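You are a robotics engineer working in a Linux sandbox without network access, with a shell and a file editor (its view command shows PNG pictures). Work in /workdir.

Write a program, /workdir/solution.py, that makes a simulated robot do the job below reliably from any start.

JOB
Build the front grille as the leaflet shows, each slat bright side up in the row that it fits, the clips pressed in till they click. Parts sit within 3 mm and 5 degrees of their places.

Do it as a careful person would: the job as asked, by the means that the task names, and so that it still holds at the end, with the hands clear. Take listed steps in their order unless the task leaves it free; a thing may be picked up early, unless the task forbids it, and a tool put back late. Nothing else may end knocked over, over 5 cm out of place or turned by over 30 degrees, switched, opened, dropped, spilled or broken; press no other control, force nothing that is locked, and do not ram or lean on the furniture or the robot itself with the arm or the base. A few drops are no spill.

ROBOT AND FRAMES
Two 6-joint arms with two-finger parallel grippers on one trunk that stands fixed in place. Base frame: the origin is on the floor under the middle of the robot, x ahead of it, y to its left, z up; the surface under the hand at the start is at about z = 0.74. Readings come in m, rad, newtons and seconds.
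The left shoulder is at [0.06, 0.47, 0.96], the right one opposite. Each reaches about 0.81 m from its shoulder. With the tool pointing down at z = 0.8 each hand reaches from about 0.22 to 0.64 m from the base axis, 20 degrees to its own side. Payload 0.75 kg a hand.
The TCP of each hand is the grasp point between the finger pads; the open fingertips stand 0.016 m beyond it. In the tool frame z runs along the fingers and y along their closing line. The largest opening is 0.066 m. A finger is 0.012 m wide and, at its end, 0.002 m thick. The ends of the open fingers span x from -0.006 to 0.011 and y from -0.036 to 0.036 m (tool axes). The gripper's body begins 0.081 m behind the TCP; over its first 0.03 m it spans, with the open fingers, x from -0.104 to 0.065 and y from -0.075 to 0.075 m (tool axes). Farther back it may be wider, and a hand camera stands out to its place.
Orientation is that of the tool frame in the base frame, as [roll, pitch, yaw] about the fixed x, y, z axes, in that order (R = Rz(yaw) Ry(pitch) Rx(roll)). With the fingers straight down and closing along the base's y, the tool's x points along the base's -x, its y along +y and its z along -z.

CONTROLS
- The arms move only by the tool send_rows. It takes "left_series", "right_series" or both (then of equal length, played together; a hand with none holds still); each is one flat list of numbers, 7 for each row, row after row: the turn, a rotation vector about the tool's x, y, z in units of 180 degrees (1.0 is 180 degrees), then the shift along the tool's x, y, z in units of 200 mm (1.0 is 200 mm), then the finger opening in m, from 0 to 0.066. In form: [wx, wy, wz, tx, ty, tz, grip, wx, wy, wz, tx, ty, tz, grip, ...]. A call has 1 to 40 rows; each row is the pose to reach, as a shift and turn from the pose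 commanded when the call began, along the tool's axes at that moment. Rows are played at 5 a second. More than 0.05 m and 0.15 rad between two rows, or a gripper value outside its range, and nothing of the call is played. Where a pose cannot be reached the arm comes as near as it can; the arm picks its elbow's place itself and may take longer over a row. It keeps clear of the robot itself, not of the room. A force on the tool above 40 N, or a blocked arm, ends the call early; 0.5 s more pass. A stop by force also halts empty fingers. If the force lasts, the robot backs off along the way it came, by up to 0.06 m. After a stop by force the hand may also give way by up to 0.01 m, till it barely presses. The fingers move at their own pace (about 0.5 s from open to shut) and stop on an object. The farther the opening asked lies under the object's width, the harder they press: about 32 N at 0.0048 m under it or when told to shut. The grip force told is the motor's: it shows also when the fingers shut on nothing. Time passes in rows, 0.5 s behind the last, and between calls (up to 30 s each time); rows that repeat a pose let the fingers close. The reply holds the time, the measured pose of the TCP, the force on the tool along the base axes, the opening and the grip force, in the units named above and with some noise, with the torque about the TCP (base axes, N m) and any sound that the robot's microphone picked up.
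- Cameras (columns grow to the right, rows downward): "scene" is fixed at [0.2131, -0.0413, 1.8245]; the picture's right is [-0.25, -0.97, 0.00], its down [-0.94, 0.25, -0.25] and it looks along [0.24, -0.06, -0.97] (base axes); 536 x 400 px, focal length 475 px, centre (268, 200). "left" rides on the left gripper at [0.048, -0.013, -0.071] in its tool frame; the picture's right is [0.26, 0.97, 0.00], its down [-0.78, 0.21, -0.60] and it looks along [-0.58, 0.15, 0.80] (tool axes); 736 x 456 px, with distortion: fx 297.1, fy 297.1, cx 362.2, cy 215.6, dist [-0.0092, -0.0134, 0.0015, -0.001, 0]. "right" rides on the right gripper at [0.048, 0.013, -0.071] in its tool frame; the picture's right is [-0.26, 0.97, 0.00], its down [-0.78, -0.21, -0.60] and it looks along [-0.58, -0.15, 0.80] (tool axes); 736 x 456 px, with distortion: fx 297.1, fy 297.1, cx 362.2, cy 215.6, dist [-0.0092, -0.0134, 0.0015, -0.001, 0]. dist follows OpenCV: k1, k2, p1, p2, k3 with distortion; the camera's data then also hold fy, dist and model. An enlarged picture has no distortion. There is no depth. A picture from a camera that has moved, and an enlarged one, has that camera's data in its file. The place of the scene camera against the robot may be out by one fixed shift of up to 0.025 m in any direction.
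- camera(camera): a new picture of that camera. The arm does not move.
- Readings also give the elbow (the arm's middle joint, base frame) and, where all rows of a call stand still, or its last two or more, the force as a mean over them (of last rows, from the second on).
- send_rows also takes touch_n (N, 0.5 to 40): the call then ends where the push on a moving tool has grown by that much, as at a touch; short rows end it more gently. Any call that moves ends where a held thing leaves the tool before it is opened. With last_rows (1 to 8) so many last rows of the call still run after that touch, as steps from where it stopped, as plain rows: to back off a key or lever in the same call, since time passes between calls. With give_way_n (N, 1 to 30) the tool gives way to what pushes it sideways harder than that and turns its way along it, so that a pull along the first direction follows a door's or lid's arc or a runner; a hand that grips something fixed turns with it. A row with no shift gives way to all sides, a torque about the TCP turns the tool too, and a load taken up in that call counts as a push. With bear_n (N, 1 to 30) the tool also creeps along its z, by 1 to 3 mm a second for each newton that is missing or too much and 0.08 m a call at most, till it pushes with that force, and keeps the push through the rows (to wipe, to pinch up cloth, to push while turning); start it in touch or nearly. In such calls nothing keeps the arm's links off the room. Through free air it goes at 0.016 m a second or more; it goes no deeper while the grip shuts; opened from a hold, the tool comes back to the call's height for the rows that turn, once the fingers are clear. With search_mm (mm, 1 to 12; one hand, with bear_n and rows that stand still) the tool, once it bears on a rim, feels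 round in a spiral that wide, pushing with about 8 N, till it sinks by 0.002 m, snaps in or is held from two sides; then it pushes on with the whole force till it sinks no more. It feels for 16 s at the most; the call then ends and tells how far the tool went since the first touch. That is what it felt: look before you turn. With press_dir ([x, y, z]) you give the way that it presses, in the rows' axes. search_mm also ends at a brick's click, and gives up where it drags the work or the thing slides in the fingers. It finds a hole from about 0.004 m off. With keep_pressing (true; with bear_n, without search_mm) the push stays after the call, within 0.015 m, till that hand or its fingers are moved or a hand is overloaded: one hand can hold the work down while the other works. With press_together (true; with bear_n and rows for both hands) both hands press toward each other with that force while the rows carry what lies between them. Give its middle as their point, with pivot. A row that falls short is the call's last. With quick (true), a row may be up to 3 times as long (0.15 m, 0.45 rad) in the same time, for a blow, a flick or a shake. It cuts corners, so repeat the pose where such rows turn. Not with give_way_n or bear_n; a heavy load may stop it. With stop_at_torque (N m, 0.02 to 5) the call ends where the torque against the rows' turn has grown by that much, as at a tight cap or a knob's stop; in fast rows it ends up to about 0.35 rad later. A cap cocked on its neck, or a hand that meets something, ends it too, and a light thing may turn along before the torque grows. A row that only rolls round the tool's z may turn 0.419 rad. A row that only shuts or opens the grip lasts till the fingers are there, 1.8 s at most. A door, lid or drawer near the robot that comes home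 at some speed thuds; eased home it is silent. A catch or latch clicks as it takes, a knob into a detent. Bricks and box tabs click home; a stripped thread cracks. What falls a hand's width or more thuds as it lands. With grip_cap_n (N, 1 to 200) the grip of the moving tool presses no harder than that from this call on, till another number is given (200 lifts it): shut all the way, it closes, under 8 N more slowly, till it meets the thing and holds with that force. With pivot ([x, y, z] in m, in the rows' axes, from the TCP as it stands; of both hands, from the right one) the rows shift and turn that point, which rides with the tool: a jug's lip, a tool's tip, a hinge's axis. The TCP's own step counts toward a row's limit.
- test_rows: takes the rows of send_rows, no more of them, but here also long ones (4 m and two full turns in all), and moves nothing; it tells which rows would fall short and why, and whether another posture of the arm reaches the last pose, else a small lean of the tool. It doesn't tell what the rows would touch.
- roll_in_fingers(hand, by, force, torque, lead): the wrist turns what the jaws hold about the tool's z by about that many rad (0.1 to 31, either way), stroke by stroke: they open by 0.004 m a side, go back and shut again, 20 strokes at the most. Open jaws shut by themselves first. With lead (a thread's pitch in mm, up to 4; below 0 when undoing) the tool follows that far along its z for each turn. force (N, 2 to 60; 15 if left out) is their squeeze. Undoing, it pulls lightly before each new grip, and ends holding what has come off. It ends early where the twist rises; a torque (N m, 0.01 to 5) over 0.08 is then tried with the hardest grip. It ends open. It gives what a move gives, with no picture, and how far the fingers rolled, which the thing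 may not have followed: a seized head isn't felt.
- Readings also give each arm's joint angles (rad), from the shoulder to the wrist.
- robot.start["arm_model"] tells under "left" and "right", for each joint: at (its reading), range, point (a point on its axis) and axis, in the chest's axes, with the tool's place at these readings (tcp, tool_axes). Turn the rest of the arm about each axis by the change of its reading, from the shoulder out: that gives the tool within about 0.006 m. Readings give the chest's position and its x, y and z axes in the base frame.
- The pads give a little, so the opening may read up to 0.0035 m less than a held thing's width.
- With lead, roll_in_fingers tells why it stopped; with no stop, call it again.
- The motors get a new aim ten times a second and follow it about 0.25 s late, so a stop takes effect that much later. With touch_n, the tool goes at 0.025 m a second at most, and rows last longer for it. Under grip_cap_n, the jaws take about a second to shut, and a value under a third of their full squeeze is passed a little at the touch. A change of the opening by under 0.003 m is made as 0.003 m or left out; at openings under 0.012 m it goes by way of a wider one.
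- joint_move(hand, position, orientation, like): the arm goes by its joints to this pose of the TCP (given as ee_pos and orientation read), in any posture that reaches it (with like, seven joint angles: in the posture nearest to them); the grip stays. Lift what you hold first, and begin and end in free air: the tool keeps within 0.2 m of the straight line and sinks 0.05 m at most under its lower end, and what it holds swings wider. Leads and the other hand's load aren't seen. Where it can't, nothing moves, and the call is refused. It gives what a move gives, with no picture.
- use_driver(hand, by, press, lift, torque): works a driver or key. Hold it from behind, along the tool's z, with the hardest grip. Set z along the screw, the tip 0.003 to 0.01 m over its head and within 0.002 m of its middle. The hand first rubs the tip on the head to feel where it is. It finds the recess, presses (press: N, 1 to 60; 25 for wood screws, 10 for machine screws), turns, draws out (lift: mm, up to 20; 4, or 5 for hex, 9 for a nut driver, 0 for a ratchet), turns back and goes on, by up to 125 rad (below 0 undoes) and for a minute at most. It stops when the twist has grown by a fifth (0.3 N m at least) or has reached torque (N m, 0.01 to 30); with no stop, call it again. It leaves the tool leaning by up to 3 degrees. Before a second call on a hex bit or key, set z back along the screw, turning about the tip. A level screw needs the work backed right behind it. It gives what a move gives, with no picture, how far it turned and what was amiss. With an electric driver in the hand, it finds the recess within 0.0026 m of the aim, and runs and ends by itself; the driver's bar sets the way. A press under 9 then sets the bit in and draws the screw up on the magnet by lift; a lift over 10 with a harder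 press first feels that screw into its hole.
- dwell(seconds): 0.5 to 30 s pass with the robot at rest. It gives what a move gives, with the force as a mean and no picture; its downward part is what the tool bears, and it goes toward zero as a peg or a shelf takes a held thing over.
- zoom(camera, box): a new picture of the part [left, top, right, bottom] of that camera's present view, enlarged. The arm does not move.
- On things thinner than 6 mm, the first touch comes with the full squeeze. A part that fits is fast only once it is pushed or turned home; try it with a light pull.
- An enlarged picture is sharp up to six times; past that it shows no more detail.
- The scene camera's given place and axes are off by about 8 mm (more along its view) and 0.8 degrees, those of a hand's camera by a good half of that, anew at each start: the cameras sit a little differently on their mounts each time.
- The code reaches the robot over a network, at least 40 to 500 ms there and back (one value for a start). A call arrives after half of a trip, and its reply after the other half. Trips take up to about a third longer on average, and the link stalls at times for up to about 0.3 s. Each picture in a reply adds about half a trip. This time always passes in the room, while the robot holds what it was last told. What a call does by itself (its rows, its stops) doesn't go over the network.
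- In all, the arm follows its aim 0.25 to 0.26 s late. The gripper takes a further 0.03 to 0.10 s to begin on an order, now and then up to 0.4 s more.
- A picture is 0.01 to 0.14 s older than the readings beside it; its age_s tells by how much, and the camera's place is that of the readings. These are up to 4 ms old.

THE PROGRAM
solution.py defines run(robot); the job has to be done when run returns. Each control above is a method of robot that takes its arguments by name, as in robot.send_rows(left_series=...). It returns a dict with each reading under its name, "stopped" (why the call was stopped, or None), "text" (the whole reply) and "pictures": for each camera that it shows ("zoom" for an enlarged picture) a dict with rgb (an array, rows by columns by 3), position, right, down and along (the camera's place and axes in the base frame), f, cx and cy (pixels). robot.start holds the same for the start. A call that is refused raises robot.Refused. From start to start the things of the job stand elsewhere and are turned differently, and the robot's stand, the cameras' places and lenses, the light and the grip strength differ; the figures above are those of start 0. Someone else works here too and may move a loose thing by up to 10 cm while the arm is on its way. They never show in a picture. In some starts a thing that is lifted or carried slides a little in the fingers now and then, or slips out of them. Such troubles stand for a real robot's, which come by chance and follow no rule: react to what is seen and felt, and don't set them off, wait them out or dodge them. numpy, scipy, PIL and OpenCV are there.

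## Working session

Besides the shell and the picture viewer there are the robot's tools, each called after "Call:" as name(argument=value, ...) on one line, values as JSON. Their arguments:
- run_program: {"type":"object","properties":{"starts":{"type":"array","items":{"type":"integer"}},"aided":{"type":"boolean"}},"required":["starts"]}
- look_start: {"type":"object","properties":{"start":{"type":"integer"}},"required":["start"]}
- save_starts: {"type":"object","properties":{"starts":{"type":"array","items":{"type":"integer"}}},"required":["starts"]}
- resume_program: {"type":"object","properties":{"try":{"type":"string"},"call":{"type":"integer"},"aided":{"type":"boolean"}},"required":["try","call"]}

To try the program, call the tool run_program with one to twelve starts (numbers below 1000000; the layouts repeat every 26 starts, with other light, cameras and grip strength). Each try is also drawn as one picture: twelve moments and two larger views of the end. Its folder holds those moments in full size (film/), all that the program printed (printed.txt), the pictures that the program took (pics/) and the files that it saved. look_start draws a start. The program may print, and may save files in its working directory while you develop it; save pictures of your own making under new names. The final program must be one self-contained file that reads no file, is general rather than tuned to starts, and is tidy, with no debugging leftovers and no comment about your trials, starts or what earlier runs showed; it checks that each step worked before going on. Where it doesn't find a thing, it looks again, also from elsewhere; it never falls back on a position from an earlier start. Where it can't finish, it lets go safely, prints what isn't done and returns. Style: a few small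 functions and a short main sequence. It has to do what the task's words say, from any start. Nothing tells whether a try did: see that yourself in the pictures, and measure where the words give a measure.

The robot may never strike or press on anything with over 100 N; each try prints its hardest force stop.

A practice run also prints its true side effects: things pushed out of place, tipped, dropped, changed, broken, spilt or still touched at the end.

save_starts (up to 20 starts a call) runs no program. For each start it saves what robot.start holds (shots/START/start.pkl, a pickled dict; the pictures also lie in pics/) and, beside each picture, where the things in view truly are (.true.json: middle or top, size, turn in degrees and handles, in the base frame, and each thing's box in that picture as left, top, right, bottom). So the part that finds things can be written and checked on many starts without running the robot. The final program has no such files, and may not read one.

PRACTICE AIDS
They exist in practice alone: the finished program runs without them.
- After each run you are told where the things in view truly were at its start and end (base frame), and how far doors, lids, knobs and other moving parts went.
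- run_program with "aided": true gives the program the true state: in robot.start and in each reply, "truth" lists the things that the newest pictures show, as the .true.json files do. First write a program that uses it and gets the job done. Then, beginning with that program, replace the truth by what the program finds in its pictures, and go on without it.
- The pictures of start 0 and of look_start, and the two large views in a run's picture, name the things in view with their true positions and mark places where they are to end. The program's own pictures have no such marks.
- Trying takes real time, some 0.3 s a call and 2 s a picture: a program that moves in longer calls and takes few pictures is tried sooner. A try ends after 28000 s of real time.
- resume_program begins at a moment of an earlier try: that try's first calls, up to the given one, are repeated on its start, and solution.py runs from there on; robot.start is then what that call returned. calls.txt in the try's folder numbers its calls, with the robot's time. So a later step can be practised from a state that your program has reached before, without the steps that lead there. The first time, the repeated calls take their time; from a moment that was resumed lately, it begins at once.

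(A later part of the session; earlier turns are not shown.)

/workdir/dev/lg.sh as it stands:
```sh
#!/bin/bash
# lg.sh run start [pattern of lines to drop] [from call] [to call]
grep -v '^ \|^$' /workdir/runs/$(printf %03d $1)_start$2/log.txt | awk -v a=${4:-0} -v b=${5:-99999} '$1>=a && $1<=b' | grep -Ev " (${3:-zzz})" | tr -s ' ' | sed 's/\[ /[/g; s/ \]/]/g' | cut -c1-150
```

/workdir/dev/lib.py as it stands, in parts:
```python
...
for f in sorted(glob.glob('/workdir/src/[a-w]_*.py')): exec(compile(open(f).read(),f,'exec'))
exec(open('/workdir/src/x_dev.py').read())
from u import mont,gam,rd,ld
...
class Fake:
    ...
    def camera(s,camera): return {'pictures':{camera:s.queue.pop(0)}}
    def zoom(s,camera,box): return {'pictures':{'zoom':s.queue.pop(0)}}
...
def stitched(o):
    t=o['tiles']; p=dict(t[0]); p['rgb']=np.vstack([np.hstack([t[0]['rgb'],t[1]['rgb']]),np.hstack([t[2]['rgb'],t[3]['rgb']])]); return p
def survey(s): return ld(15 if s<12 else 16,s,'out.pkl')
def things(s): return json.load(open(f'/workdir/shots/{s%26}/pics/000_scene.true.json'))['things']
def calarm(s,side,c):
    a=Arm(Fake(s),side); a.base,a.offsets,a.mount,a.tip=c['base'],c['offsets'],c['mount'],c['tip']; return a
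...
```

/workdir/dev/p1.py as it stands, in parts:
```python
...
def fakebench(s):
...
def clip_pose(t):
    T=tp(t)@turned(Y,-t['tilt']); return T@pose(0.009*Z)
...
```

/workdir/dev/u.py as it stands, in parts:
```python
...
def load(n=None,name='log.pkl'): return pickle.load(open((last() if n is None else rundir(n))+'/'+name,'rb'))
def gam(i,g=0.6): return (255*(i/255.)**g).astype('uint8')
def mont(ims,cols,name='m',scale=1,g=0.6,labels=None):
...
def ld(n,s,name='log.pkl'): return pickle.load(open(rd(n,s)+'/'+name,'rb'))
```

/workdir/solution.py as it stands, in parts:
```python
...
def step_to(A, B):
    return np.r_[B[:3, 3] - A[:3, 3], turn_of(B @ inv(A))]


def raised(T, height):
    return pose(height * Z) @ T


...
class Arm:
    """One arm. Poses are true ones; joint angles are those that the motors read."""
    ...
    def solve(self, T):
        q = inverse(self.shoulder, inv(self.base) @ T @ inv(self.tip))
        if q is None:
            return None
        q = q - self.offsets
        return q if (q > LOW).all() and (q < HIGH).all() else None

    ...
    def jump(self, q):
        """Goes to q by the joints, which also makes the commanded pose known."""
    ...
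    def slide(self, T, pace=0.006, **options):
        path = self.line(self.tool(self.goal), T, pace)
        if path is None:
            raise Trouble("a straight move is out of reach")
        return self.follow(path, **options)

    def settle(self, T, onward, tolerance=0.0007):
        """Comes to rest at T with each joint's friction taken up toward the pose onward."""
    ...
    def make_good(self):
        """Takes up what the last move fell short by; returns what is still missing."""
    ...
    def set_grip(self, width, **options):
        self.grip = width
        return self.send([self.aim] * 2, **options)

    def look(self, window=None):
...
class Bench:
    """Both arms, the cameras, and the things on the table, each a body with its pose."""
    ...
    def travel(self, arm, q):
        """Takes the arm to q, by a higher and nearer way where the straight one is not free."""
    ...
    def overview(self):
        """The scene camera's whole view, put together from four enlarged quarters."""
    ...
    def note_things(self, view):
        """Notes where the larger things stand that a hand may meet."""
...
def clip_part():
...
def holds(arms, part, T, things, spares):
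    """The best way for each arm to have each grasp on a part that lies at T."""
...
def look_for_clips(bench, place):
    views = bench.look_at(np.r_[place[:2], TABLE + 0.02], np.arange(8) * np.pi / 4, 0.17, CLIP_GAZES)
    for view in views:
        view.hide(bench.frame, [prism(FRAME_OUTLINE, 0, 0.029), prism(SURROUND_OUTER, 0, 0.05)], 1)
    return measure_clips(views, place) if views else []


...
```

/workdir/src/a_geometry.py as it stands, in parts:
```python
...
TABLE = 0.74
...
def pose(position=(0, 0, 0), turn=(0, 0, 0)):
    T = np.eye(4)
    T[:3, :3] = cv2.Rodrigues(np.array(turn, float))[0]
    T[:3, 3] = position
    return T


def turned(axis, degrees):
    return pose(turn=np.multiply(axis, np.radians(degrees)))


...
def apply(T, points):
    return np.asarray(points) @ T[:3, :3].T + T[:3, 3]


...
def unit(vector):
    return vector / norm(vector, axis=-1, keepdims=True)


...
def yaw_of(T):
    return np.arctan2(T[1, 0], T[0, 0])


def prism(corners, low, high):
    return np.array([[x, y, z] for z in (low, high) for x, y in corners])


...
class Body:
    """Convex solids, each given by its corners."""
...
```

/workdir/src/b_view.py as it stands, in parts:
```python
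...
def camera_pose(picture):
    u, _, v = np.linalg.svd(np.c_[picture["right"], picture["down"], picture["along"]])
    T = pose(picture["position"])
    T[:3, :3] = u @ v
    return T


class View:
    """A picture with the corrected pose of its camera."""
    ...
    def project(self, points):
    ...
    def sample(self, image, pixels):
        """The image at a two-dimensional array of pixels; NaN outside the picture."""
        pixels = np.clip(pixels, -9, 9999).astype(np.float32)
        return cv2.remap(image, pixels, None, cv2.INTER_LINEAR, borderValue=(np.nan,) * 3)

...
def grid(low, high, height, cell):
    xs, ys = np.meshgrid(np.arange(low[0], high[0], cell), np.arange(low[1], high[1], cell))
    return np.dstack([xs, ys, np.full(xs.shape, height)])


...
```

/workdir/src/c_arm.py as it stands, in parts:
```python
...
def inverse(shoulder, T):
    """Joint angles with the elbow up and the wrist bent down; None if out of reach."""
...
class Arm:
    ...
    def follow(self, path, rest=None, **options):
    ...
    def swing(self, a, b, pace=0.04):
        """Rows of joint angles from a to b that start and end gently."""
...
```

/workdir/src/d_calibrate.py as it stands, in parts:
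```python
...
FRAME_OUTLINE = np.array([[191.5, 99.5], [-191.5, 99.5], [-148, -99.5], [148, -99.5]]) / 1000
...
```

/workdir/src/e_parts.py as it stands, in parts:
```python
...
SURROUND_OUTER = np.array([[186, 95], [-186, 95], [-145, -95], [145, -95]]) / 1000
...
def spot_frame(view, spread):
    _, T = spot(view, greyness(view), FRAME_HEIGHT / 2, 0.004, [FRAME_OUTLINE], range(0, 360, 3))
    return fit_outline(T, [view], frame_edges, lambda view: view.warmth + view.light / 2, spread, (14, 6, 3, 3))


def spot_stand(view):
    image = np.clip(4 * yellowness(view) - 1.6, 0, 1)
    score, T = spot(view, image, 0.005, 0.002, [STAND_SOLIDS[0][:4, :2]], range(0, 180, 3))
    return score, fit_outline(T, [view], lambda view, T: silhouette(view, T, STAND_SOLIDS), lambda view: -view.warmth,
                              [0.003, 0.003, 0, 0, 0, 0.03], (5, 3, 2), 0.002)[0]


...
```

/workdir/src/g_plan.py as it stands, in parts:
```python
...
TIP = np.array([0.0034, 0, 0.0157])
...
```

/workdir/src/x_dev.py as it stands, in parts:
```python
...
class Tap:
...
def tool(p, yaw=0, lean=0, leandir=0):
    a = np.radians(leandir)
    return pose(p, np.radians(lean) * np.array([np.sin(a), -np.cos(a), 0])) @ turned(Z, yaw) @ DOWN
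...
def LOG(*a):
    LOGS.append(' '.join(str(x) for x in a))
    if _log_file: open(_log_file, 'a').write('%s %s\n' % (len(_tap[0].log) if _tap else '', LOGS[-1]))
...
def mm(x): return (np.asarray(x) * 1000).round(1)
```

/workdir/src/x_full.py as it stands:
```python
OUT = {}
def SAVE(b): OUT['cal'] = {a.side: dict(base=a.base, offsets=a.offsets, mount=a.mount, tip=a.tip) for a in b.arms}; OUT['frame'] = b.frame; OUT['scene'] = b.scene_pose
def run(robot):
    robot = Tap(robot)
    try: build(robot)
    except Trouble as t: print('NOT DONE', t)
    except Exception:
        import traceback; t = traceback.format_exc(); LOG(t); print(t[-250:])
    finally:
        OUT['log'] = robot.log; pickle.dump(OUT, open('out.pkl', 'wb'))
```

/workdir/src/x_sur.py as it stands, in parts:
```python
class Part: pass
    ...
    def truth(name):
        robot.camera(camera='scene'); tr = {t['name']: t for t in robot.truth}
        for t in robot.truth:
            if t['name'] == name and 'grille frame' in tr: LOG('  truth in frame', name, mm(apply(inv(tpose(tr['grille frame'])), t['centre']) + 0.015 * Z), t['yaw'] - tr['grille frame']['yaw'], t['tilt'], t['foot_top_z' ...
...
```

```bash
cd /workdir/dev && cat > v1.py <<'E'
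from lib import *
ims=[]
for s in range(24):
    o=survey(s); p=stitched(o); v=View(p,camera_pose(p))
    seen,sh=spot_frame(v,[0.01,0.01,0.03,0.01,0.01,0.05]); fr=pose([*seen[:2,3],TABLE],yaw_of(seen)*Z); v.T=fr@inv(seen)@v.T
    st=spot_stand(v)[1]; c=st[:3,3]
    g=grid([c[0]-0.075,c[1]-0.2],[c[0]+0.0949,c[1]+0.2299],TABLE+0.01,0.001)
    im=np.nan_to_num(v.sample(v.rgb,v.project(g))).transpose(1,0,2)[::-1,::-1]; ims.append(im.astype('uint8'))
mont(ims,4,'m',1,g=0.75)
E
python3 v1.py
```

```text
(no output)
```

View /workdir/tmp/m.png

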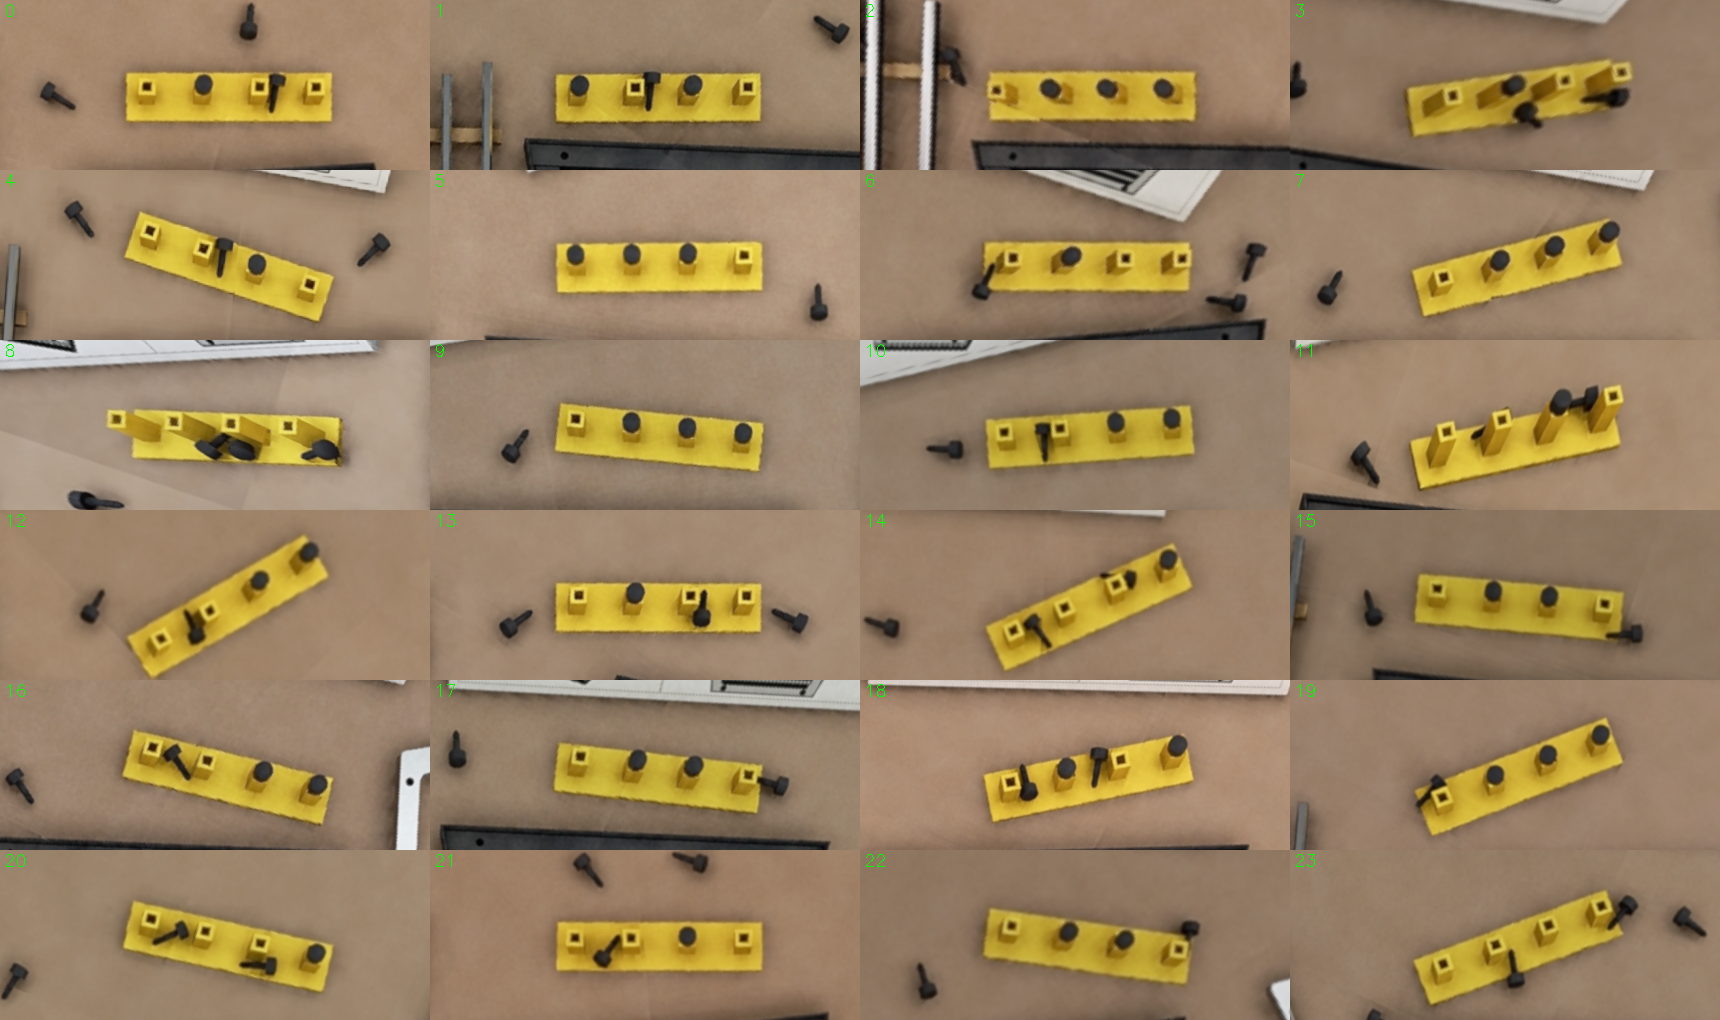

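```bash
cd /workdir && cat > dev/mkres.py <<'E'
# mkres.py run start exp : builds solution.py for resume_program
import sys,base64,zlib,subprocess
from lib import *
n,s,exp=int(sys.argv[1]),int(sys.argv[2]),sys.argv[3]
o=ld(n,s,'out.pkl'); st={k:o[k] for k in('cal','frame','scene')}
if 'given' in o: st['given']=o['given']; st['shape']=o['shape']
else:
    p=pickle.load(open(f'/workdir/shots/{s}/start.pkl','rb')); st['shape']=p['pictures']['scene']['rgb'].shape
    f=Fake(s); f.start=p; st['given']={x:Arm(f,x).given_mount for x in('left','right')}
blob=base64.b64encode(zlib.compress(pickle.dumps(st))).decode()
src=''.join(open(f).read() for f in sorted(glob.glob('/workdir/src/[a-w]_*.py')))+open('/workdir/src/x_dev.py').read()
src+=f'\nimport base64,zlib\nST=pickle.loads(zlib.decompress(base64.b64decode("{blob}")))\n'+open('/workdir/src/x_res.py').read()+open(f'/workdir/src/x_{exp}.py').read()
compile(src,'s','exec'); open('/workdir/solution.py','w').write(src)
E
cat > src/x_res.py <<'E'
def restore(robot):
    r = robot.send_rows(left_series=[0, 0, 0, 0, 0, 0, robot.start['left_grip_width']]) if 'left_ee_pos' in robot.start else robot.dwell(seconds=0.5)
    st = dict(r); st['pictures'] = {'scene': dict(rgb=np.zeros(ST['shape']))}
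    for side in ('left', 'right'):
        T = pose(r[side + '_ee_pos'], Rotation.from_euler('xyz', r[side + '_orientation']).as_rotvec()) @ ST['given'][side]
        st['pictures'][side] = dict(position=T[:3, 3], right=T[:3, 0], down=T[:3, 1], along=T[:3, 2])
    robot.start = st
    b = Bench.__new__(Bench); b.robot, b.things, b.frame, b.scene_pose = robot, {}, ST['frame'], ST['scene']
    b.arms = [Arm(robot, s) for s in ('left', 'right')]
    for a in b.arms:
        a.__dict__.update(ST['cal'][a.side]); a.jump(a.q)
    SAVE(b)
    return b
def run(robot):
    robot = Tap(robot)
    try: go(restore(robot))
    except Trouble as t: print('NOT DONE', t)
    except Exception:
        import traceback; t = traceback.format_exc(); LOG(t); print(t[-250:])
    finally:
        OUT['log'] = robot.log; pickle.dump(OUT, open('out.pkl', 'wb'))
E
python3 - <<'E'
s=open('/workdir/src/x_full.py').read()
save=[l for l in s.split('\n') if l.startswith('def SAVE')][0]
s=s.replace('OUT = {}\n','').replace(save+'\n','')
open('/workdir/src/x_full.py','w').write(s)
open('/workdir/src/x_dev.py','a').write('OUT = {}\n'+save+"; OUT['given'] = {a.side: a.given_mount for a in b.arms}; OUT['shape'] = b.robot.start['pictures']['scene']['rgb'].shape\n"+'''def truth(b, name):
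    return [t for t in b.robot.truth or [] if name in t['name']]
''')
E
cat > src/x_jam.py <<'E'
def go(b):
    b.note_things(b.overview())
    T = look_for_clips(b, np.array([0.5608, -0.0315]))[0]; T[2, 3] = TABLE + 0.034
    part = clip_part()
    for trial in range(10):
        hs = [h for h in holds(b.arms[1:], part, T, [], [0.012]) if abs(np.degrees(np.arccos(-h.grasp.pose[2, 2])) - 33) < 1]
        take = sorted(hs, key=lambda h: h.cost)[0]; arm, tool = take.arm, T @ take.twin @ take.grasp.pose
        if trial >= 5: tool = raised(tool, 0.002)
        b.travel(arm, arm.solve(raised(tool, 0.05))) if trial == 0 else None
        arm.set_grip(take.opening); arm.settle(raised(tool, 0.022), tool); arm.slide(tool, 0.005); arm.make_good()
        def st():
            v = arm.look((184, 60, 552, 288)); return [(t['centre'], t['yaw'], t['tilt']) for t in truth(b, 'stand')]
        arm.set_grip(0); t0 = arm.tool(); LOG('trial', trial, mm(arm.width), mm(step_to(tool, t0)), st())
        for h in ([0.02] if trial % 2 else [0.003, 0.006, 0.01, 0.015, 0.02]):
            arm.slide(raised(tool, h), 0.008); LOG('   up', mm(step_to(t0, arm.tool())))
        LOG('   stand', st())
        arm.slide(tool, 0.005); arm.set_grip(take.opening); arm.slide(raised(tool, 0.03))
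E
cd dev && python3 mkres.py 20 9 jam; sed -n '320,324p' ../runs/020_start9/calls.txt | cut -c1-150
```

```text
320 693.8 s send_rows
321 694.8 s send_rows
322 695.1 s camera
323 702.9 s send_rows
324 703.2 s zoom
```

Call:
resume_program(try="runs/020_start9", call=323, aided=true)

```text
start 9: the program ran to its end; ended at 728 s after 18 calls; force stops 0; side effects: none; picture: runs/021_start9/film.png
truly, at the start (base frame, m): grille frame middle [0.367, 0.008, 0.755], turned -91.0 degrees; shortest grille slat middle [0.456, 0.327, 0.76], turned 9.0 degrees; short grille slat middle [0.436, 0.465, 0.756], turned -178.0 degrees; medium grille slat middle [0.463, 0.288, 0.76], turned 9.0 degrees; long grille slat middle [0.449, 0.367, 0.76], turned 9.0 degrees; longest grille slat middle [0.443, 0.406, 0.76], turned 9.0 degrees; grille surround middle [0.463, -0.355, 0.747], turned 175.0 degrees; push clip middle [0.541, 0.1, 0.747], turned -32.0 degrees; push clip middle [0.552, -0.015, 0.766], turned -96.0 degrees; push clip middle [0.546, -0.069, 0.766], turned -96.0 degrees; push clip middle [0.541, -0.124, 0.766], turned -96.0 degrees; slat rest middle [0.449, 0.367, 0.746], turned 9.0 degrees; clip stand middle [0.549, -0.042, 0.757], turned -96.0 degrees
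truly, at the end (base frame, m): grille frame middle [0.367, 0.008, 0.755], turned -91.0 degrees; shortest grille slat middle [0.313, 0.008, 0.756], turned -91.0 degrees; short grille slat middle [0.339, 0.009, 0.756], turned 89.0 degrees; medium grille slat middle [0.367, 0.007, 0.756], turned -91.0 degrees; long grille slat middle [0.393, 0.008, 0.756], turned -91.0 degrees; longest grille slat middle [0.42, 0.007, 0.756], turned 89.0 degrees; grille surround middle [0.367, 0.008, 0.772], turned -91.0 degrees; push clip middle [0.54, 0.099, 0.747], turned -77.0 degrees; push clip middle [0.552, -0.015, 0.766], turned -96.0 degrees; push clip middle [0.546, -0.069, 0.766], turned -96.0 degrees; push clip middle [0.541, -0.124, 0.766], turned -96.0 degrees; clip stand middle [0.549, -0.042, 0.757], turned -96.0 degrees; leaflet middle [0.76, 0.057, 0.873], turned -80.0 degrees; slat rest middle [0.449, 0.367, 0.746], turned 9.0 degrees
 767, in black
    sizes = [1 + int(2 * radius * view.f / norm(view.T[:3, 3] - near)) for view in views]
                                                ~~~~~~~~~~~~~~^~~~~~
ValueError: operands could not be broadcast together with shapes (3,) (2,)
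```

```bash
cd /workdir && sed -i 's/np.array(\[0.5608, -0.0315\])/np.array([0.5608, -0.0315, 0.76])/' src/x_jam.py && cd dev && python3 mkres.py 20 9 jam; ls ../runs | tail -3
```

```text
020_start2
020_start9
021_start9
```

Call:
resume_program(try="runs/020_start9", call=323, aided=true)

```text
start 9: the program ran to its end; ended at 976 s after 178 calls; force stops 0; side effects: none; picture: runs/022_start9/film.png
truly, at the start (base frame, m): grille frame middle [0.367, 0.008, 0.755], turned -91.0 degrees; shortest grille slat middle [0.456, 0.327, 0.76], turned 9.0 degrees; short grille slat middle [0.436, 0.465, 0.756], turned -178.0 degrees; medium grille slat middle [0.463, 0.288, 0.76], turned 9.0 degrees; long grille slat middle [0.449, 0.367, 0.76], turned 9.0 degrees; longest grille slat middle [0.443, 0.406, 0.76], turned 9.0 degrees; grille surround middle [0.463, -0.355, 0.747], turned 175.0 degrees; push clip middle [0.541, 0.1, 0.747], turned -32.0 degrees; push clip middle [0.552, -0.015, 0.766], turned -96.0 degrees; push clip middle [0.546, -0.069, 0.766], turned -96.0 degrees; push clip middle [0.541, -0.124, 0.766], turned -96.0 degrees; slat rest middle [0.449, 0.367, 0.746], turned 9.0 degrees; clip stand middle [0.549, -0.042, 0.757], turned -96.0 degrees
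truly, at the end (base frame, m): grille frame middle [0.367, 0.008, 0.755], turned -91.0 degrees; shortest grille slat middle [0.313, 0.008, 0.756], turned -91.0 degrees; short grille slat middle [0.339, 0.009, 0.756], turned 89.0 degrees; medium grille slat middle [0.367, 0.007, 0.756], turned -91.0 degrees; long grille slat middle [0.393, 0.008, 0.756], turned -91.0 degrees; longest grille slat middle [0.42, 0.007, 0.756], turned 89.0 degrees; grille surround middle [0.367, 0.008, 0.772], turned -91.0 degrees; push clip middle [0.54, 0.099, 0.747], turned -77.0 degrees; push clip middle [0.605, 0.015, 0.759], turned -91.0 degrees; push clip middle [0.55, -0.065, 0.766], turned -81.0 degrees; clip stand middle [0.554, -0.038, 0.757], turned -97.0 degrees; leaflet middle [0.76, 0.057, 0.873], turned -80.0 degrees; slat rest middle [0.449, 0.367, 0.746], turned 9.0 degrees
```

```bash
cd /workdir && dev/lg.sh 22 9 'settle|things|make good' | head -90
```

```text
18 clip 1.0 0.8 [560.7 -31.5 32.2] [0. 0. 1.]
18 clip 0.71 0.36 [564.7 -29.3 34.7] [-0.72 -0.42 0.55]
33 trial 0 16.3 [-1.2 -0.7 -1.6 -3.3 9.3 0.7] [([0.552, -0.04, 0.757], -95.0, 0)]
34 up [1.8 0.5 7.8 1.3 -11.6 0.4]
35 up [1.5 0.2 11. 1.4 -11.6 2.6]
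36 up [0.9 -0.2 13.2 -2.2 -7.9 0.1]
37 up [1.7 0.9 21.2 7. -14.3 0.1]
38 up [1. 0.3 24.4 1.5 -8.6 1.]
39 stand [([0.552, -0.039, 0.757], -96.0, 0)]
47 trial 1 16.3 [-0.5 0.4 0.6 4.4 1.9 -5.8] [([0.552, -0.039, 0.757], -96.0, 0)]
48 up [-0.8 0.4 22.4 -0.9 3.1 4.7]
49 stand [([0.551, -0.039, 0.757], -95.0, 0)]
60 trial 2 16.3 [-0.2 0.5 0.2 0.3 -0.2 5.6] [([0.552, -0.039, 0.757], -96.0, 0)]
61 up [-1.6 -0.5 3.6 -4.6 8.3 -0.6]
62 up [-1.8 -0.7 5.5 -5.3 9. -0.4]
63 up [-2. -0.8 9.9 -5.2 9.1 -0.]
64 up [0.4 0.2 18.3 -0.3 1.4 -3.2]
65 up [0.8 0.9 25.7 3.4 -1.9 -4.8]
66 stand [([0.552, -0.039, 0.757], -96.0, 0)]
77 trial 3 16.3 [-1.1 -1.6 -2.7 -7.5 5. 1.8] [([0.553, -0.039, 0.757], -96.0, 0)]
78 up [2. 1.5 27.2 13.4 -11.7 -5.7]
79 stand [([0.553, -0.038, 0.757], -97.0, 0)]
91 trial 4 16.3 [0. -0.2 -0.9 -2.5 0.3 -0.3] [([0.553, -0.038, 0.757], -96.0, 0)]
92 up [-0.2 -0. 5. -0.6 0.8 0.5]
93 up [-0.3 -0.6 8. -0.5 0.8 0.6]
94 up [-0.5 -0. 12.7 -1.8 2.4 1.3]
95 up [-0.7 -0.3 17.6 -0.5 3.7 0.7]
96 up [-0.9 -0.3 21.9 -1.9 6.6 -0.1]
97 stand [([0.552, -0.039, 0.757], -96.0, 0)]
111 trial 5 16.3 [-0.3 0.5 -2.8 1.3 1.2 1.6] [([0.553, -0.038, 0.757], -96.0, 0)]
112 up [1.2 -0.4 27. 0.6 -6.3 -4.1]
113 stand [([0.553, -0.038, 0.757], -96.0, 0)]
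124 trial 6 16.2 [-0.9 -0.4 -2. -4.9 6.2 1.7] [([0.554, -0.037, 0.757], -97.0, 0)]
125 up [1.3 0.1 7.9 2.3 -7.9 2.5]
126 up [0.6 -0.1 9.2 -0.3 -7.6 1.7]
127 up [0.4 -0.4 12.6 -1.7 -6.2 2.1]
128 up [1.4 0.2 20.2 5.7 -8.2 -4.5]
129 up [0.9 0.2 23. 3.8 -0.1 -5.9]
130 stand [([0.555, -0.037, 0.757], -97.0, 0)]
142 trial 7 16.2 [-0. 0.6 0.3 5.2 2.2 1.9] [([0.554, -0.037, 0.757], -97.0, 0)]
143 STOP send_rows stopped in row 4 (right hand): the held thing left the tool; the commanded pose is now the measured one
143 up [0.2 -0.4 24.2 -7. -1.2 -1.7]
144 stand [([0.554, -0.038, 0.757], -97.0, 0)]
154 trial 8 16.2 [-1.1 0.3 -0.5 -1.6 5.4 0.7] [([0.553, -0.036, 0.757], -97.0, 0)]
155 up [-0.3 -0.3 3.9 -1.3 1.4 2.4]
156 up [0.9 0.6 10. 2.9 -7.2 2.3]
157 up [0.2 -0.1 12.6 -0.8 -1.1 4.]
158 up [0.1 -0. 17.4 -2.8 1.2 2.7]
159 up [0.5 0.1 23.6 3.2 0.3 0.1]
160 stand [([0.554, -0.037, 0.757], -97.0, 0)]
173 trial 9 16.2 [-0. -1.4 -2.9 -0.8 3.2 -0.3] [([0.555, -0.038, 0.757], -97.0, 0)]
174 up [-0.1 1. 25.2 -0.8 3.4 1.2]
175 stand [([0.554, -0.038, 0.757], -97.0, 0)]
```

```bash
cd /workdir/dev && cat > q1.py <<'E'
from lib import *
def show(n,s,calls,side='right'):
    o=ld(n,s,'out.pkl'); a=calarm(s,side,o['cal'][side])
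    for c in calls:
        r=o['log'][c-1][2]; a.take(r); T=a.tool(); tip=apply(T,TIP)
        low=min(apply(T,[x,0,0.0157])[2] for x in(-0.0015,0.0083))
        print(n,s,c,'w',mm(a.width),'tip',mm(tip-[0,0,TABLE]),'low',mm(low-TABLE),'closing yaw %.0f'%((np.degrees(np.arctan2(T[1,1],T[0,1]))+90)%180-90),'z',T[:3,2].round(2),'x',T[:3,0].round(2))
show(20,9,[344,345,533,631,730]); show(22,9,[32,46,76,172]); show(20,2,[348,440]); show(20,2,[388],'left'); show(20,0,[333])
E
python3 q1.py
```

```text
20 9 344 w 16.6 tip [560.8 -29.1  34.6] low 31.9 closing yaw -15 z [ 0.14  0.53 -0.84] x [-0.22 -0.81 -0.55]
20 9 345 w 16.5 tip [559.9 -30.5 103.3] low 100.6 closing yaw -15 z [ 0.13  0.52 -0.84] x [-0.22 -0.81 -0.54]
20 9 533 w 16.6 tip [ 358.1 -345.1   37.9] low 35.9 closing yaw -0 z [-0.01  0.4  -0.91] x [-0.   -0.91 -0.4 ]
20 9 631 w 16.5 tip [563.1 -37.8  35.5] low 32.8 closing yaw -45 z [ 0.38  0.38 -0.84] x [-0.6  -0.59 -0.54]
20 9 730 w 16.6 tip [ 567.3 -123.6   38.3] low 36.3 closing yaw -75 z [ 0.39  0.1  -0.91] x [-0.88 -0.24 -0.4 ]
22 9 32 w 16.3 tip [560.6 -31.1  34.8] low 32.2 closing yaw -45 z [ 0.38  0.38 -0.84] x [-0.6  -0.6  -0.54]
22 9 46 w 16.3 tip [561.4 -30.   37.1] low 34.4 closing yaw -45 z [ 0.39  0.39 -0.84] x [-0.6  -0.59 -0.55]
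22 9 76 w 16.3 tip [560.7 -32.   33.8] low 31.1 closing yaw -45 z [ 0.38  0.38 -0.84] x [-0.59 -0.6  -0.54]
22 9 172 w 16.2 tip [561.8 -31.8  35.5] low 32.9 closing yaw -45 z [ 0.38  0.38 -0.84] x [-0.59 -0.59 -0.54]
20 2 348 w 16.3 tip [ 562.6 -115.3   34.9] low 33.9 closing yaw 90 z [ 0.21 -0.01 -0.98] x [-0.98 -0.   -0.21]
20 2 440 w 17.9 tip [554.2 -59.6  34. ] low 32.1 closing yaw -30 z [ 0.2   0.35 -0.91] x [-0.46 -0.79 -0.41]
20 2 388 w 16.7 tip [562.8  -6.2  35.1] low 32.4 closing yaw 75 z [ 0.53 -0.14 -0.84] x [-0.81  0.21 -0.55]
20 0 333 w 17.2 tip [ 587.8 -109.6   33. ] low 32.0 closing yaw -75 z [ 0.2   0.05 -0.98] x [-0.95 -0.25 -0.2 ]
```

```bash
cd /workdir/dev && cat > p2.py <<'E'
from p1 import *
for s in map(int,sys.argv[1:]):
    b,tr,th=fakebench(s); cl=[clip_pose(t) for t in tr if t['name']=='push clip']; part=clip_part()
    grille=Body([prism(FRAME_OUTLINE,0,0.029),prism(SURROUND_OUTER,0,0.036)]),b.frame
    for T in cl:
        if T[2,2]>.9: continue
        out=[]
        for drop in (None,'stand','leaflet'):
            fixed=[v for k,v in b.things.items() if k!=drop]+[grille]
            tk=holds(b.arms,part,T,fixed,[0.012,0.007]); h=min(tk,key=lambda h:h.cost,default=None)
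            out.append('-' if h is None else '%s%d/%d c%.0f'%(h.arm.side[0],round(1000*apply(h.grasp.pose,TIP)[2]),round(np.degrees(np.arccos(-h.grasp.pose[2,2]))),h.cost))
            if drop is None and h and h.cost<8: break
        else: print(s,T[:2,3].round(2),'head dir %.0f'%np.degrees(np.arctan2(T[1,2],T[0,2])),out,flush=True)
E
(timeout 500 python3 p2.py $(seq 0 2 25) > ../tmp/a.txt 2>&1 &  timeout 500 python3 p2.py $(seq 1 2 25) > ../tmp/b.txt 2>&1; wait); sort -n ../tmp/a.txt ../tmp/b.txt; python3 -c "
from p1 import *
for s in (0,3,4,6,8,17,18): 
    b,tr,th=fakebench(s); L=b.things['leaflet'][1]; print(s,L[:3,3].round(3),round(np.degrees(yaw_of(L))),[(t['centre'],t['yaw'],t['size']) for t in things(s)+tr if t['name']=='leaflet'][:1])"
```

```text
0 [ 0.58 -0.2 ] head dir -9 ['r4/77 c17', 'r-13/90 c0', 'r4/77 c17']
1 [ 0.58 -0.07] head dir -4 ['r-13/90 c29', 'r-13/90 c1', 'r-13/90 c29']
3 [0.63 0.03] head dir 170 ['l2/42 c39', 'l2/42 c39', 'l2/42 c39']
4 [ 0.59 -0.11] head dir -9 ['r4/77 c21', 'r-13/90 c1', 'r4/77 c21']
4 [0.63 0.02] head dir -35 ['-', '-', '-']
6 [0.6  0.01] head dir 157 ['-', '-', '-']
8 [ 0.63 -0.11] head dir 110 ['r-13/90 c20', 'r-14/77 c2', 'r-13/90 c20']
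10 [0.61 0.05] head dir 2 ['l-11/113 c22', 'l-12/103 c2', 'l-11/113 c22']
11 [ 0.56 -0.05] head dir 128 ['r5/90 c9', 'r5/90 c9', 'r5/90 c9']
12 [ 0.57 -0.05] head dir -126 ['-', 'r3/53 c2', '-']
13 [0.61 0.06] head dir -173 ['l3/53 c11', 'l3/65 c3', 'l3/53 c11']
14 [ 0.59 -0.04] head dir 5 ['r-11/113 c19', 'r-12/103 c1', 'r-11/113 c19']
14 [ 0.64 -0.13] head dir -87 ['r4/77 c14', 'r3/65 c2', 'r4/77 c14']
16 [ 0.62 -0.03] head dir 39 ['-', '-', '-']
16 [ 0.64 -0.19] head dir 3 ['r-12/103 c20', 'r-12/103 c1', 'r-12/103 c20']
17 [0.64 0.08] head dir -177 ['l3/53 c11', 'l3/53 c11', 'l3/53 c11']
18 [0.56 0.08] head dir 157 ['l-20/60 c22', 'l3/53 c2', 'l-20/60 c22']
18 [0.59 0.01] head dir 27 ['-', 'r-11/113 c13', '-']
19 [0.58 0.09] head dir -80 ['l-12/103 c14', 'l-13/90 c1', 'l-12/103 c14']
20 [ 0.64 -0.12] head dir -104 ['r3/65 c16', 'r3/53 c3', 'r3/65 c16']
23 [ 0.64 -0.11] head dir 45 ['r-11/113 c18', 'r-11/113 c2', 'r-11/113 c18']
25 [0.54 0.11] head dir 109 ['l-19/60 c13', 'l-19/60 c13', 'l-19/60 c13']
25 [0.58 0.03] head dir -160 ['-', 'l4/77 c3', '-']
0 [ 0.832 -0.088  0.74 ] 0 []
3 [ 0.832 -0.22   0.74 ] 0 []
4 [ 0.832 -0.124  0.74 ] 0 [([0.783, -0.084, 0.873], -100.0, [0.42, 0.193, 0.265])]
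6 [ 0.832 -0.124  0.74 ] 0 []
8 [0.832 0.132 0.74 ] 0 []
17 [ 0.832 -0.196  0.74 ] 0 [([0.792, -0.129, 0.873], -92.0, [0.42, 0.193, 0.265])]
18 [ 0.832 -0.04   0.74 ] 0 []
```

```bash
cd /workdir && cat > src/x_hand.py <<'E'
def go(b):
    b.note_things(b.overview()); arm = b.arms[1]; eye = b.scene_pose[:3, 3]; OUT['shots'] = []
    p = np.array([0.5, -0.22, 0.95]); view = unit(p - eye)
    for lean_dir in (45,):
        z = np.array([np.cos(np.radians(lean_dir)), np.sin(np.radians(lean_dir)), 0]); z = unit(z - view * (z @ view)); z = unit(z + 0.12 * view)
        for spin in (0, 45, 90, 135):
            T = pose(p); y = unit(np.cross(z, view)); T[:3, :3] = np.c_[np.cross(y, z), y, z]; T = T @ turned(Z, spin)
            q = inverse(arm.shoulder, inv(arm.base) @ T @ inv(arm.tip)) - arm.offsets; LOG(spin, q)
            arm.grip = 0.02; arm.follow(arm.swing(arm.goal, q) + [q, q])
            s = View(b.robot.camera(camera='scene')['pictures']['scene'], b.scene_pose); c = s.project(apply(arm.tool(), [0, 0, -0.1]))
            pic = b.robot.zoom(camera='scene', box=[int(c[0] - 134), int(c[1] - 100), int(c[0] + 134), int(c[1] + 100)])['pictures']['zoom']
            OUT['shots'].append((pic, arm.tool()))
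E
cd dev && python3 mkres.py 20 9 hand
```

```text
(no output)
```

Call:
resume_program(try="runs/020_start9", call=323)

```text
start 9: the program ran to its end; ended at 723 s after 13 calls; force stops 0; side effects: none; picture: runs/023_start9/film.png
truly, at the start (base frame, m): grille frame middle [0.367, 0.008, 0.755], turned -91.0 degrees; shortest grille slat middle [0.456, 0.327, 0.76], turned 9.0 degrees; short grille slat middle [0.436, 0.465, 0.756], turned -178.0 degrees; medium grille slat middle [0.463, 0.288, 0.76], turned 9.0 degrees; long grille slat middle [0.449, 0.367, 0.76], turned 9.0 degrees; longest grille slat middle [0.443, 0.406, 0.76], turned 9.0 degrees; grille surround middle [0.463, -0.355, 0.747], turned 175.0 degrees; push clip middle [0.541, 0.1, 0.747], turned -32.0 degrees; push clip middle [0.552, -0.015, 0.766], turned -96.0 degrees; push clip middle [0.546, -0.069, 0.766], turned -96.0 degrees; push clip middle [0.541, -0.124, 0.766], turned -96.0 degrees; slat rest middle [0.449, 0.367, 0.746], turned 9.0 degrees; clip stand middle [0.549, -0.042, 0.757], turned -96.0 degrees
truly, at the end (base frame, m): grille frame middle [0.367, 0.008, 0.755], turned -91.0 degrees; shortest grille slat middle [0.313, 0.008, 0.756], turned -91.0 degrees; short grille slat middle [0.339, 0.009, 0.756], turned 89.0 degrees; medium grille slat middle [0.367, 0.007, 0.756], turned -91.0 degrees; long grille slat middle [0.393, 0.008, 0.756], turned -91.0 degrees; longest grille slat middle [0.42, 0.007, 0.756], turned 89.0 degrees; grille surround middle [0.367, 0.008, 0.772], turned -91.0 degrees; push clip middle [0.54, 0.099, 0.747], turned -77.0 degrees; push clip middle [0.552, -0.015, 0.766], turned -96.0 degrees; push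 clip middle [0.546, -0.069, 0.766], turned -96.0 degrees; push clip middle [0.541, -0.124, 0.766], turned -96.0 degrees; clip stand middle [0.549, -0.042, 0.757], turned -96.0 degrees; leaflet middle [0.76, 0.057, 0.873], turned -80.0 degrees
, name)(**kw)
           ~~~~~~~~~~~~^^
Refused: 537 is not a number from 0 to 536
```

```bash
cd /workdir && sed -i 's/; c = s.project(apply(arm.tool(), \[0, 0, -0.1\]))/; c = np.clip(s.project(apply(arm.tool(), [0, 0, -0.1])), [135, 101], [400, 298])/' src/x_hand.py && cd dev && python3 mkres.py 20 9 hand
```

```text
(no output)
```

Call:
resume_program(try="runs/020_start9", call=323)

```text
start 9: the program ran to its end; ended at 743 s after 23 calls; force stops 0; side effects: none; picture: runs/024_start9/film.png
truly, at the start (base frame, m): grille frame middle [0.367, 0.008, 0.755], turned -91.0 degrees; shortest grille slat middle [0.456, 0.327, 0.76], turned 9.0 degrees; short grille slat middle [0.436, 0.465, 0.756], turned -178.0 degrees; medium grille slat middle [0.463, 0.288, 0.76], turned 9.0 degrees; long grille slat middle [0.449, 0.367, 0.76], turned 9.0 degrees; longest grille slat middle [0.443, 0.406, 0.76], turned 9.0 degrees; grille surround middle [0.463, -0.355, 0.747], turned 175.0 degrees; push clip middle [0.541, 0.1, 0.747], turned -32.0 degrees; push clip middle [0.552, -0.015, 0.766], turned -96.0 degrees; push clip middle [0.546, -0.069, 0.766], turned -96.0 degrees; push clip middle [0.541, -0.124, 0.766], turned -96.0 degrees; slat rest middle [0.449, 0.367, 0.746], turned 9.0 degrees; clip stand middle [0.549, -0.042, 0.757], turned -96.0 degrees
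truly, at the end (base frame, m): grille frame middle [0.367, 0.008, 0.755], turned -91.0 degrees; shortest grille slat middle [0.313, 0.008, 0.756], turned -91.0 degrees; short grille slat middle [0.339, 0.009, 0.756], turned 89.0 degrees; medium grille slat middle [0.367, 0.007, 0.756], turned -91.0 degrees; long grille slat middle [0.393, 0.008, 0.756], turned -91.0 degrees; longest grille slat middle [0.42, 0.007, 0.756], turned 89.0 degrees; grille surround middle [0.367, 0.008, 0.772], turned -91.0 degrees; push clip middle [0.54, 0.099, 0.747], turned -77.0 degrees; push clip middle [0.552, -0.015, 0.766], turned -96.0 degrees; push clip middle [0.546, -0.069, 0.766], turned -96.0 degrees; push clip middle [0.541, -0.124, 0.766], turned -96.0 degrees; clip stand middle [0.549, -0.042, 0.757], turned -96.0 degrees; leaflet middle [0.76, 0.057, 0.873], turned -80.0 degrees
```

```bash
cd /workdir/dev && cat > v2.py <<'E'
from lib import *
o=ld(24,9,'out.pkl'); ims=[]
for k,(pic,T) in enumerate(o['shots']):
    v=View(pic,o['scene']); e=apply(inv(T),v.T[:3,3]); a=np.arctan2(e[1],e[0])+np.pi/2
    u,z=np.meshgrid(np.arange(-0.13,0.13,0.0006),np.arange(0.03,-0.24,-0.0006)); u=u*1; d=np.array([np.cos(a),np.sin(a),0])
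    im=gam(np.nan_to_num(v.sample(v.rgb,v.project(apply(T,u[...,None]*d+z[...,None]*Z)))),0.45).copy()
    for g in np.arange(-0.12,0.121,0.02): im[:,int((g+0.13)/0.0006)]=im[:,int((g+0.13)/0.0006)]*0.6+np.array([0,100 if abs(g)>1e-6 else 0,0 if abs(g)>1e-6 else 100])
    for g in np.arange(0.02,-0.23,-0.02): im[int((0.03-g)/0.0006)]=im[int((0.03-g)/0.0006)]*0.6+np.array([0,100 if abs(g)>1e-6 else 0,0 if abs(g)>1e-6 else 100])
    print(k,'right is',d.round(2),'eye',e.round(2)); ims.append(im)
mont(ims,4,'m',1,g=1)
E
python3 v2.py
```

```text
0 right is [ 0.01 -1.    0.  ] eye [-1.31 -0.01 -0.17]
1 right is [-0.71 -0.7   0.  ] eye [-0.92  0.93 -0.17]
2 right is [-1. -0.  0.] eye [-0.    1.31 -0.18]
3 right is [-0.7   0.71  0.  ] eye [ 0.93  0.92 -0.18]
```

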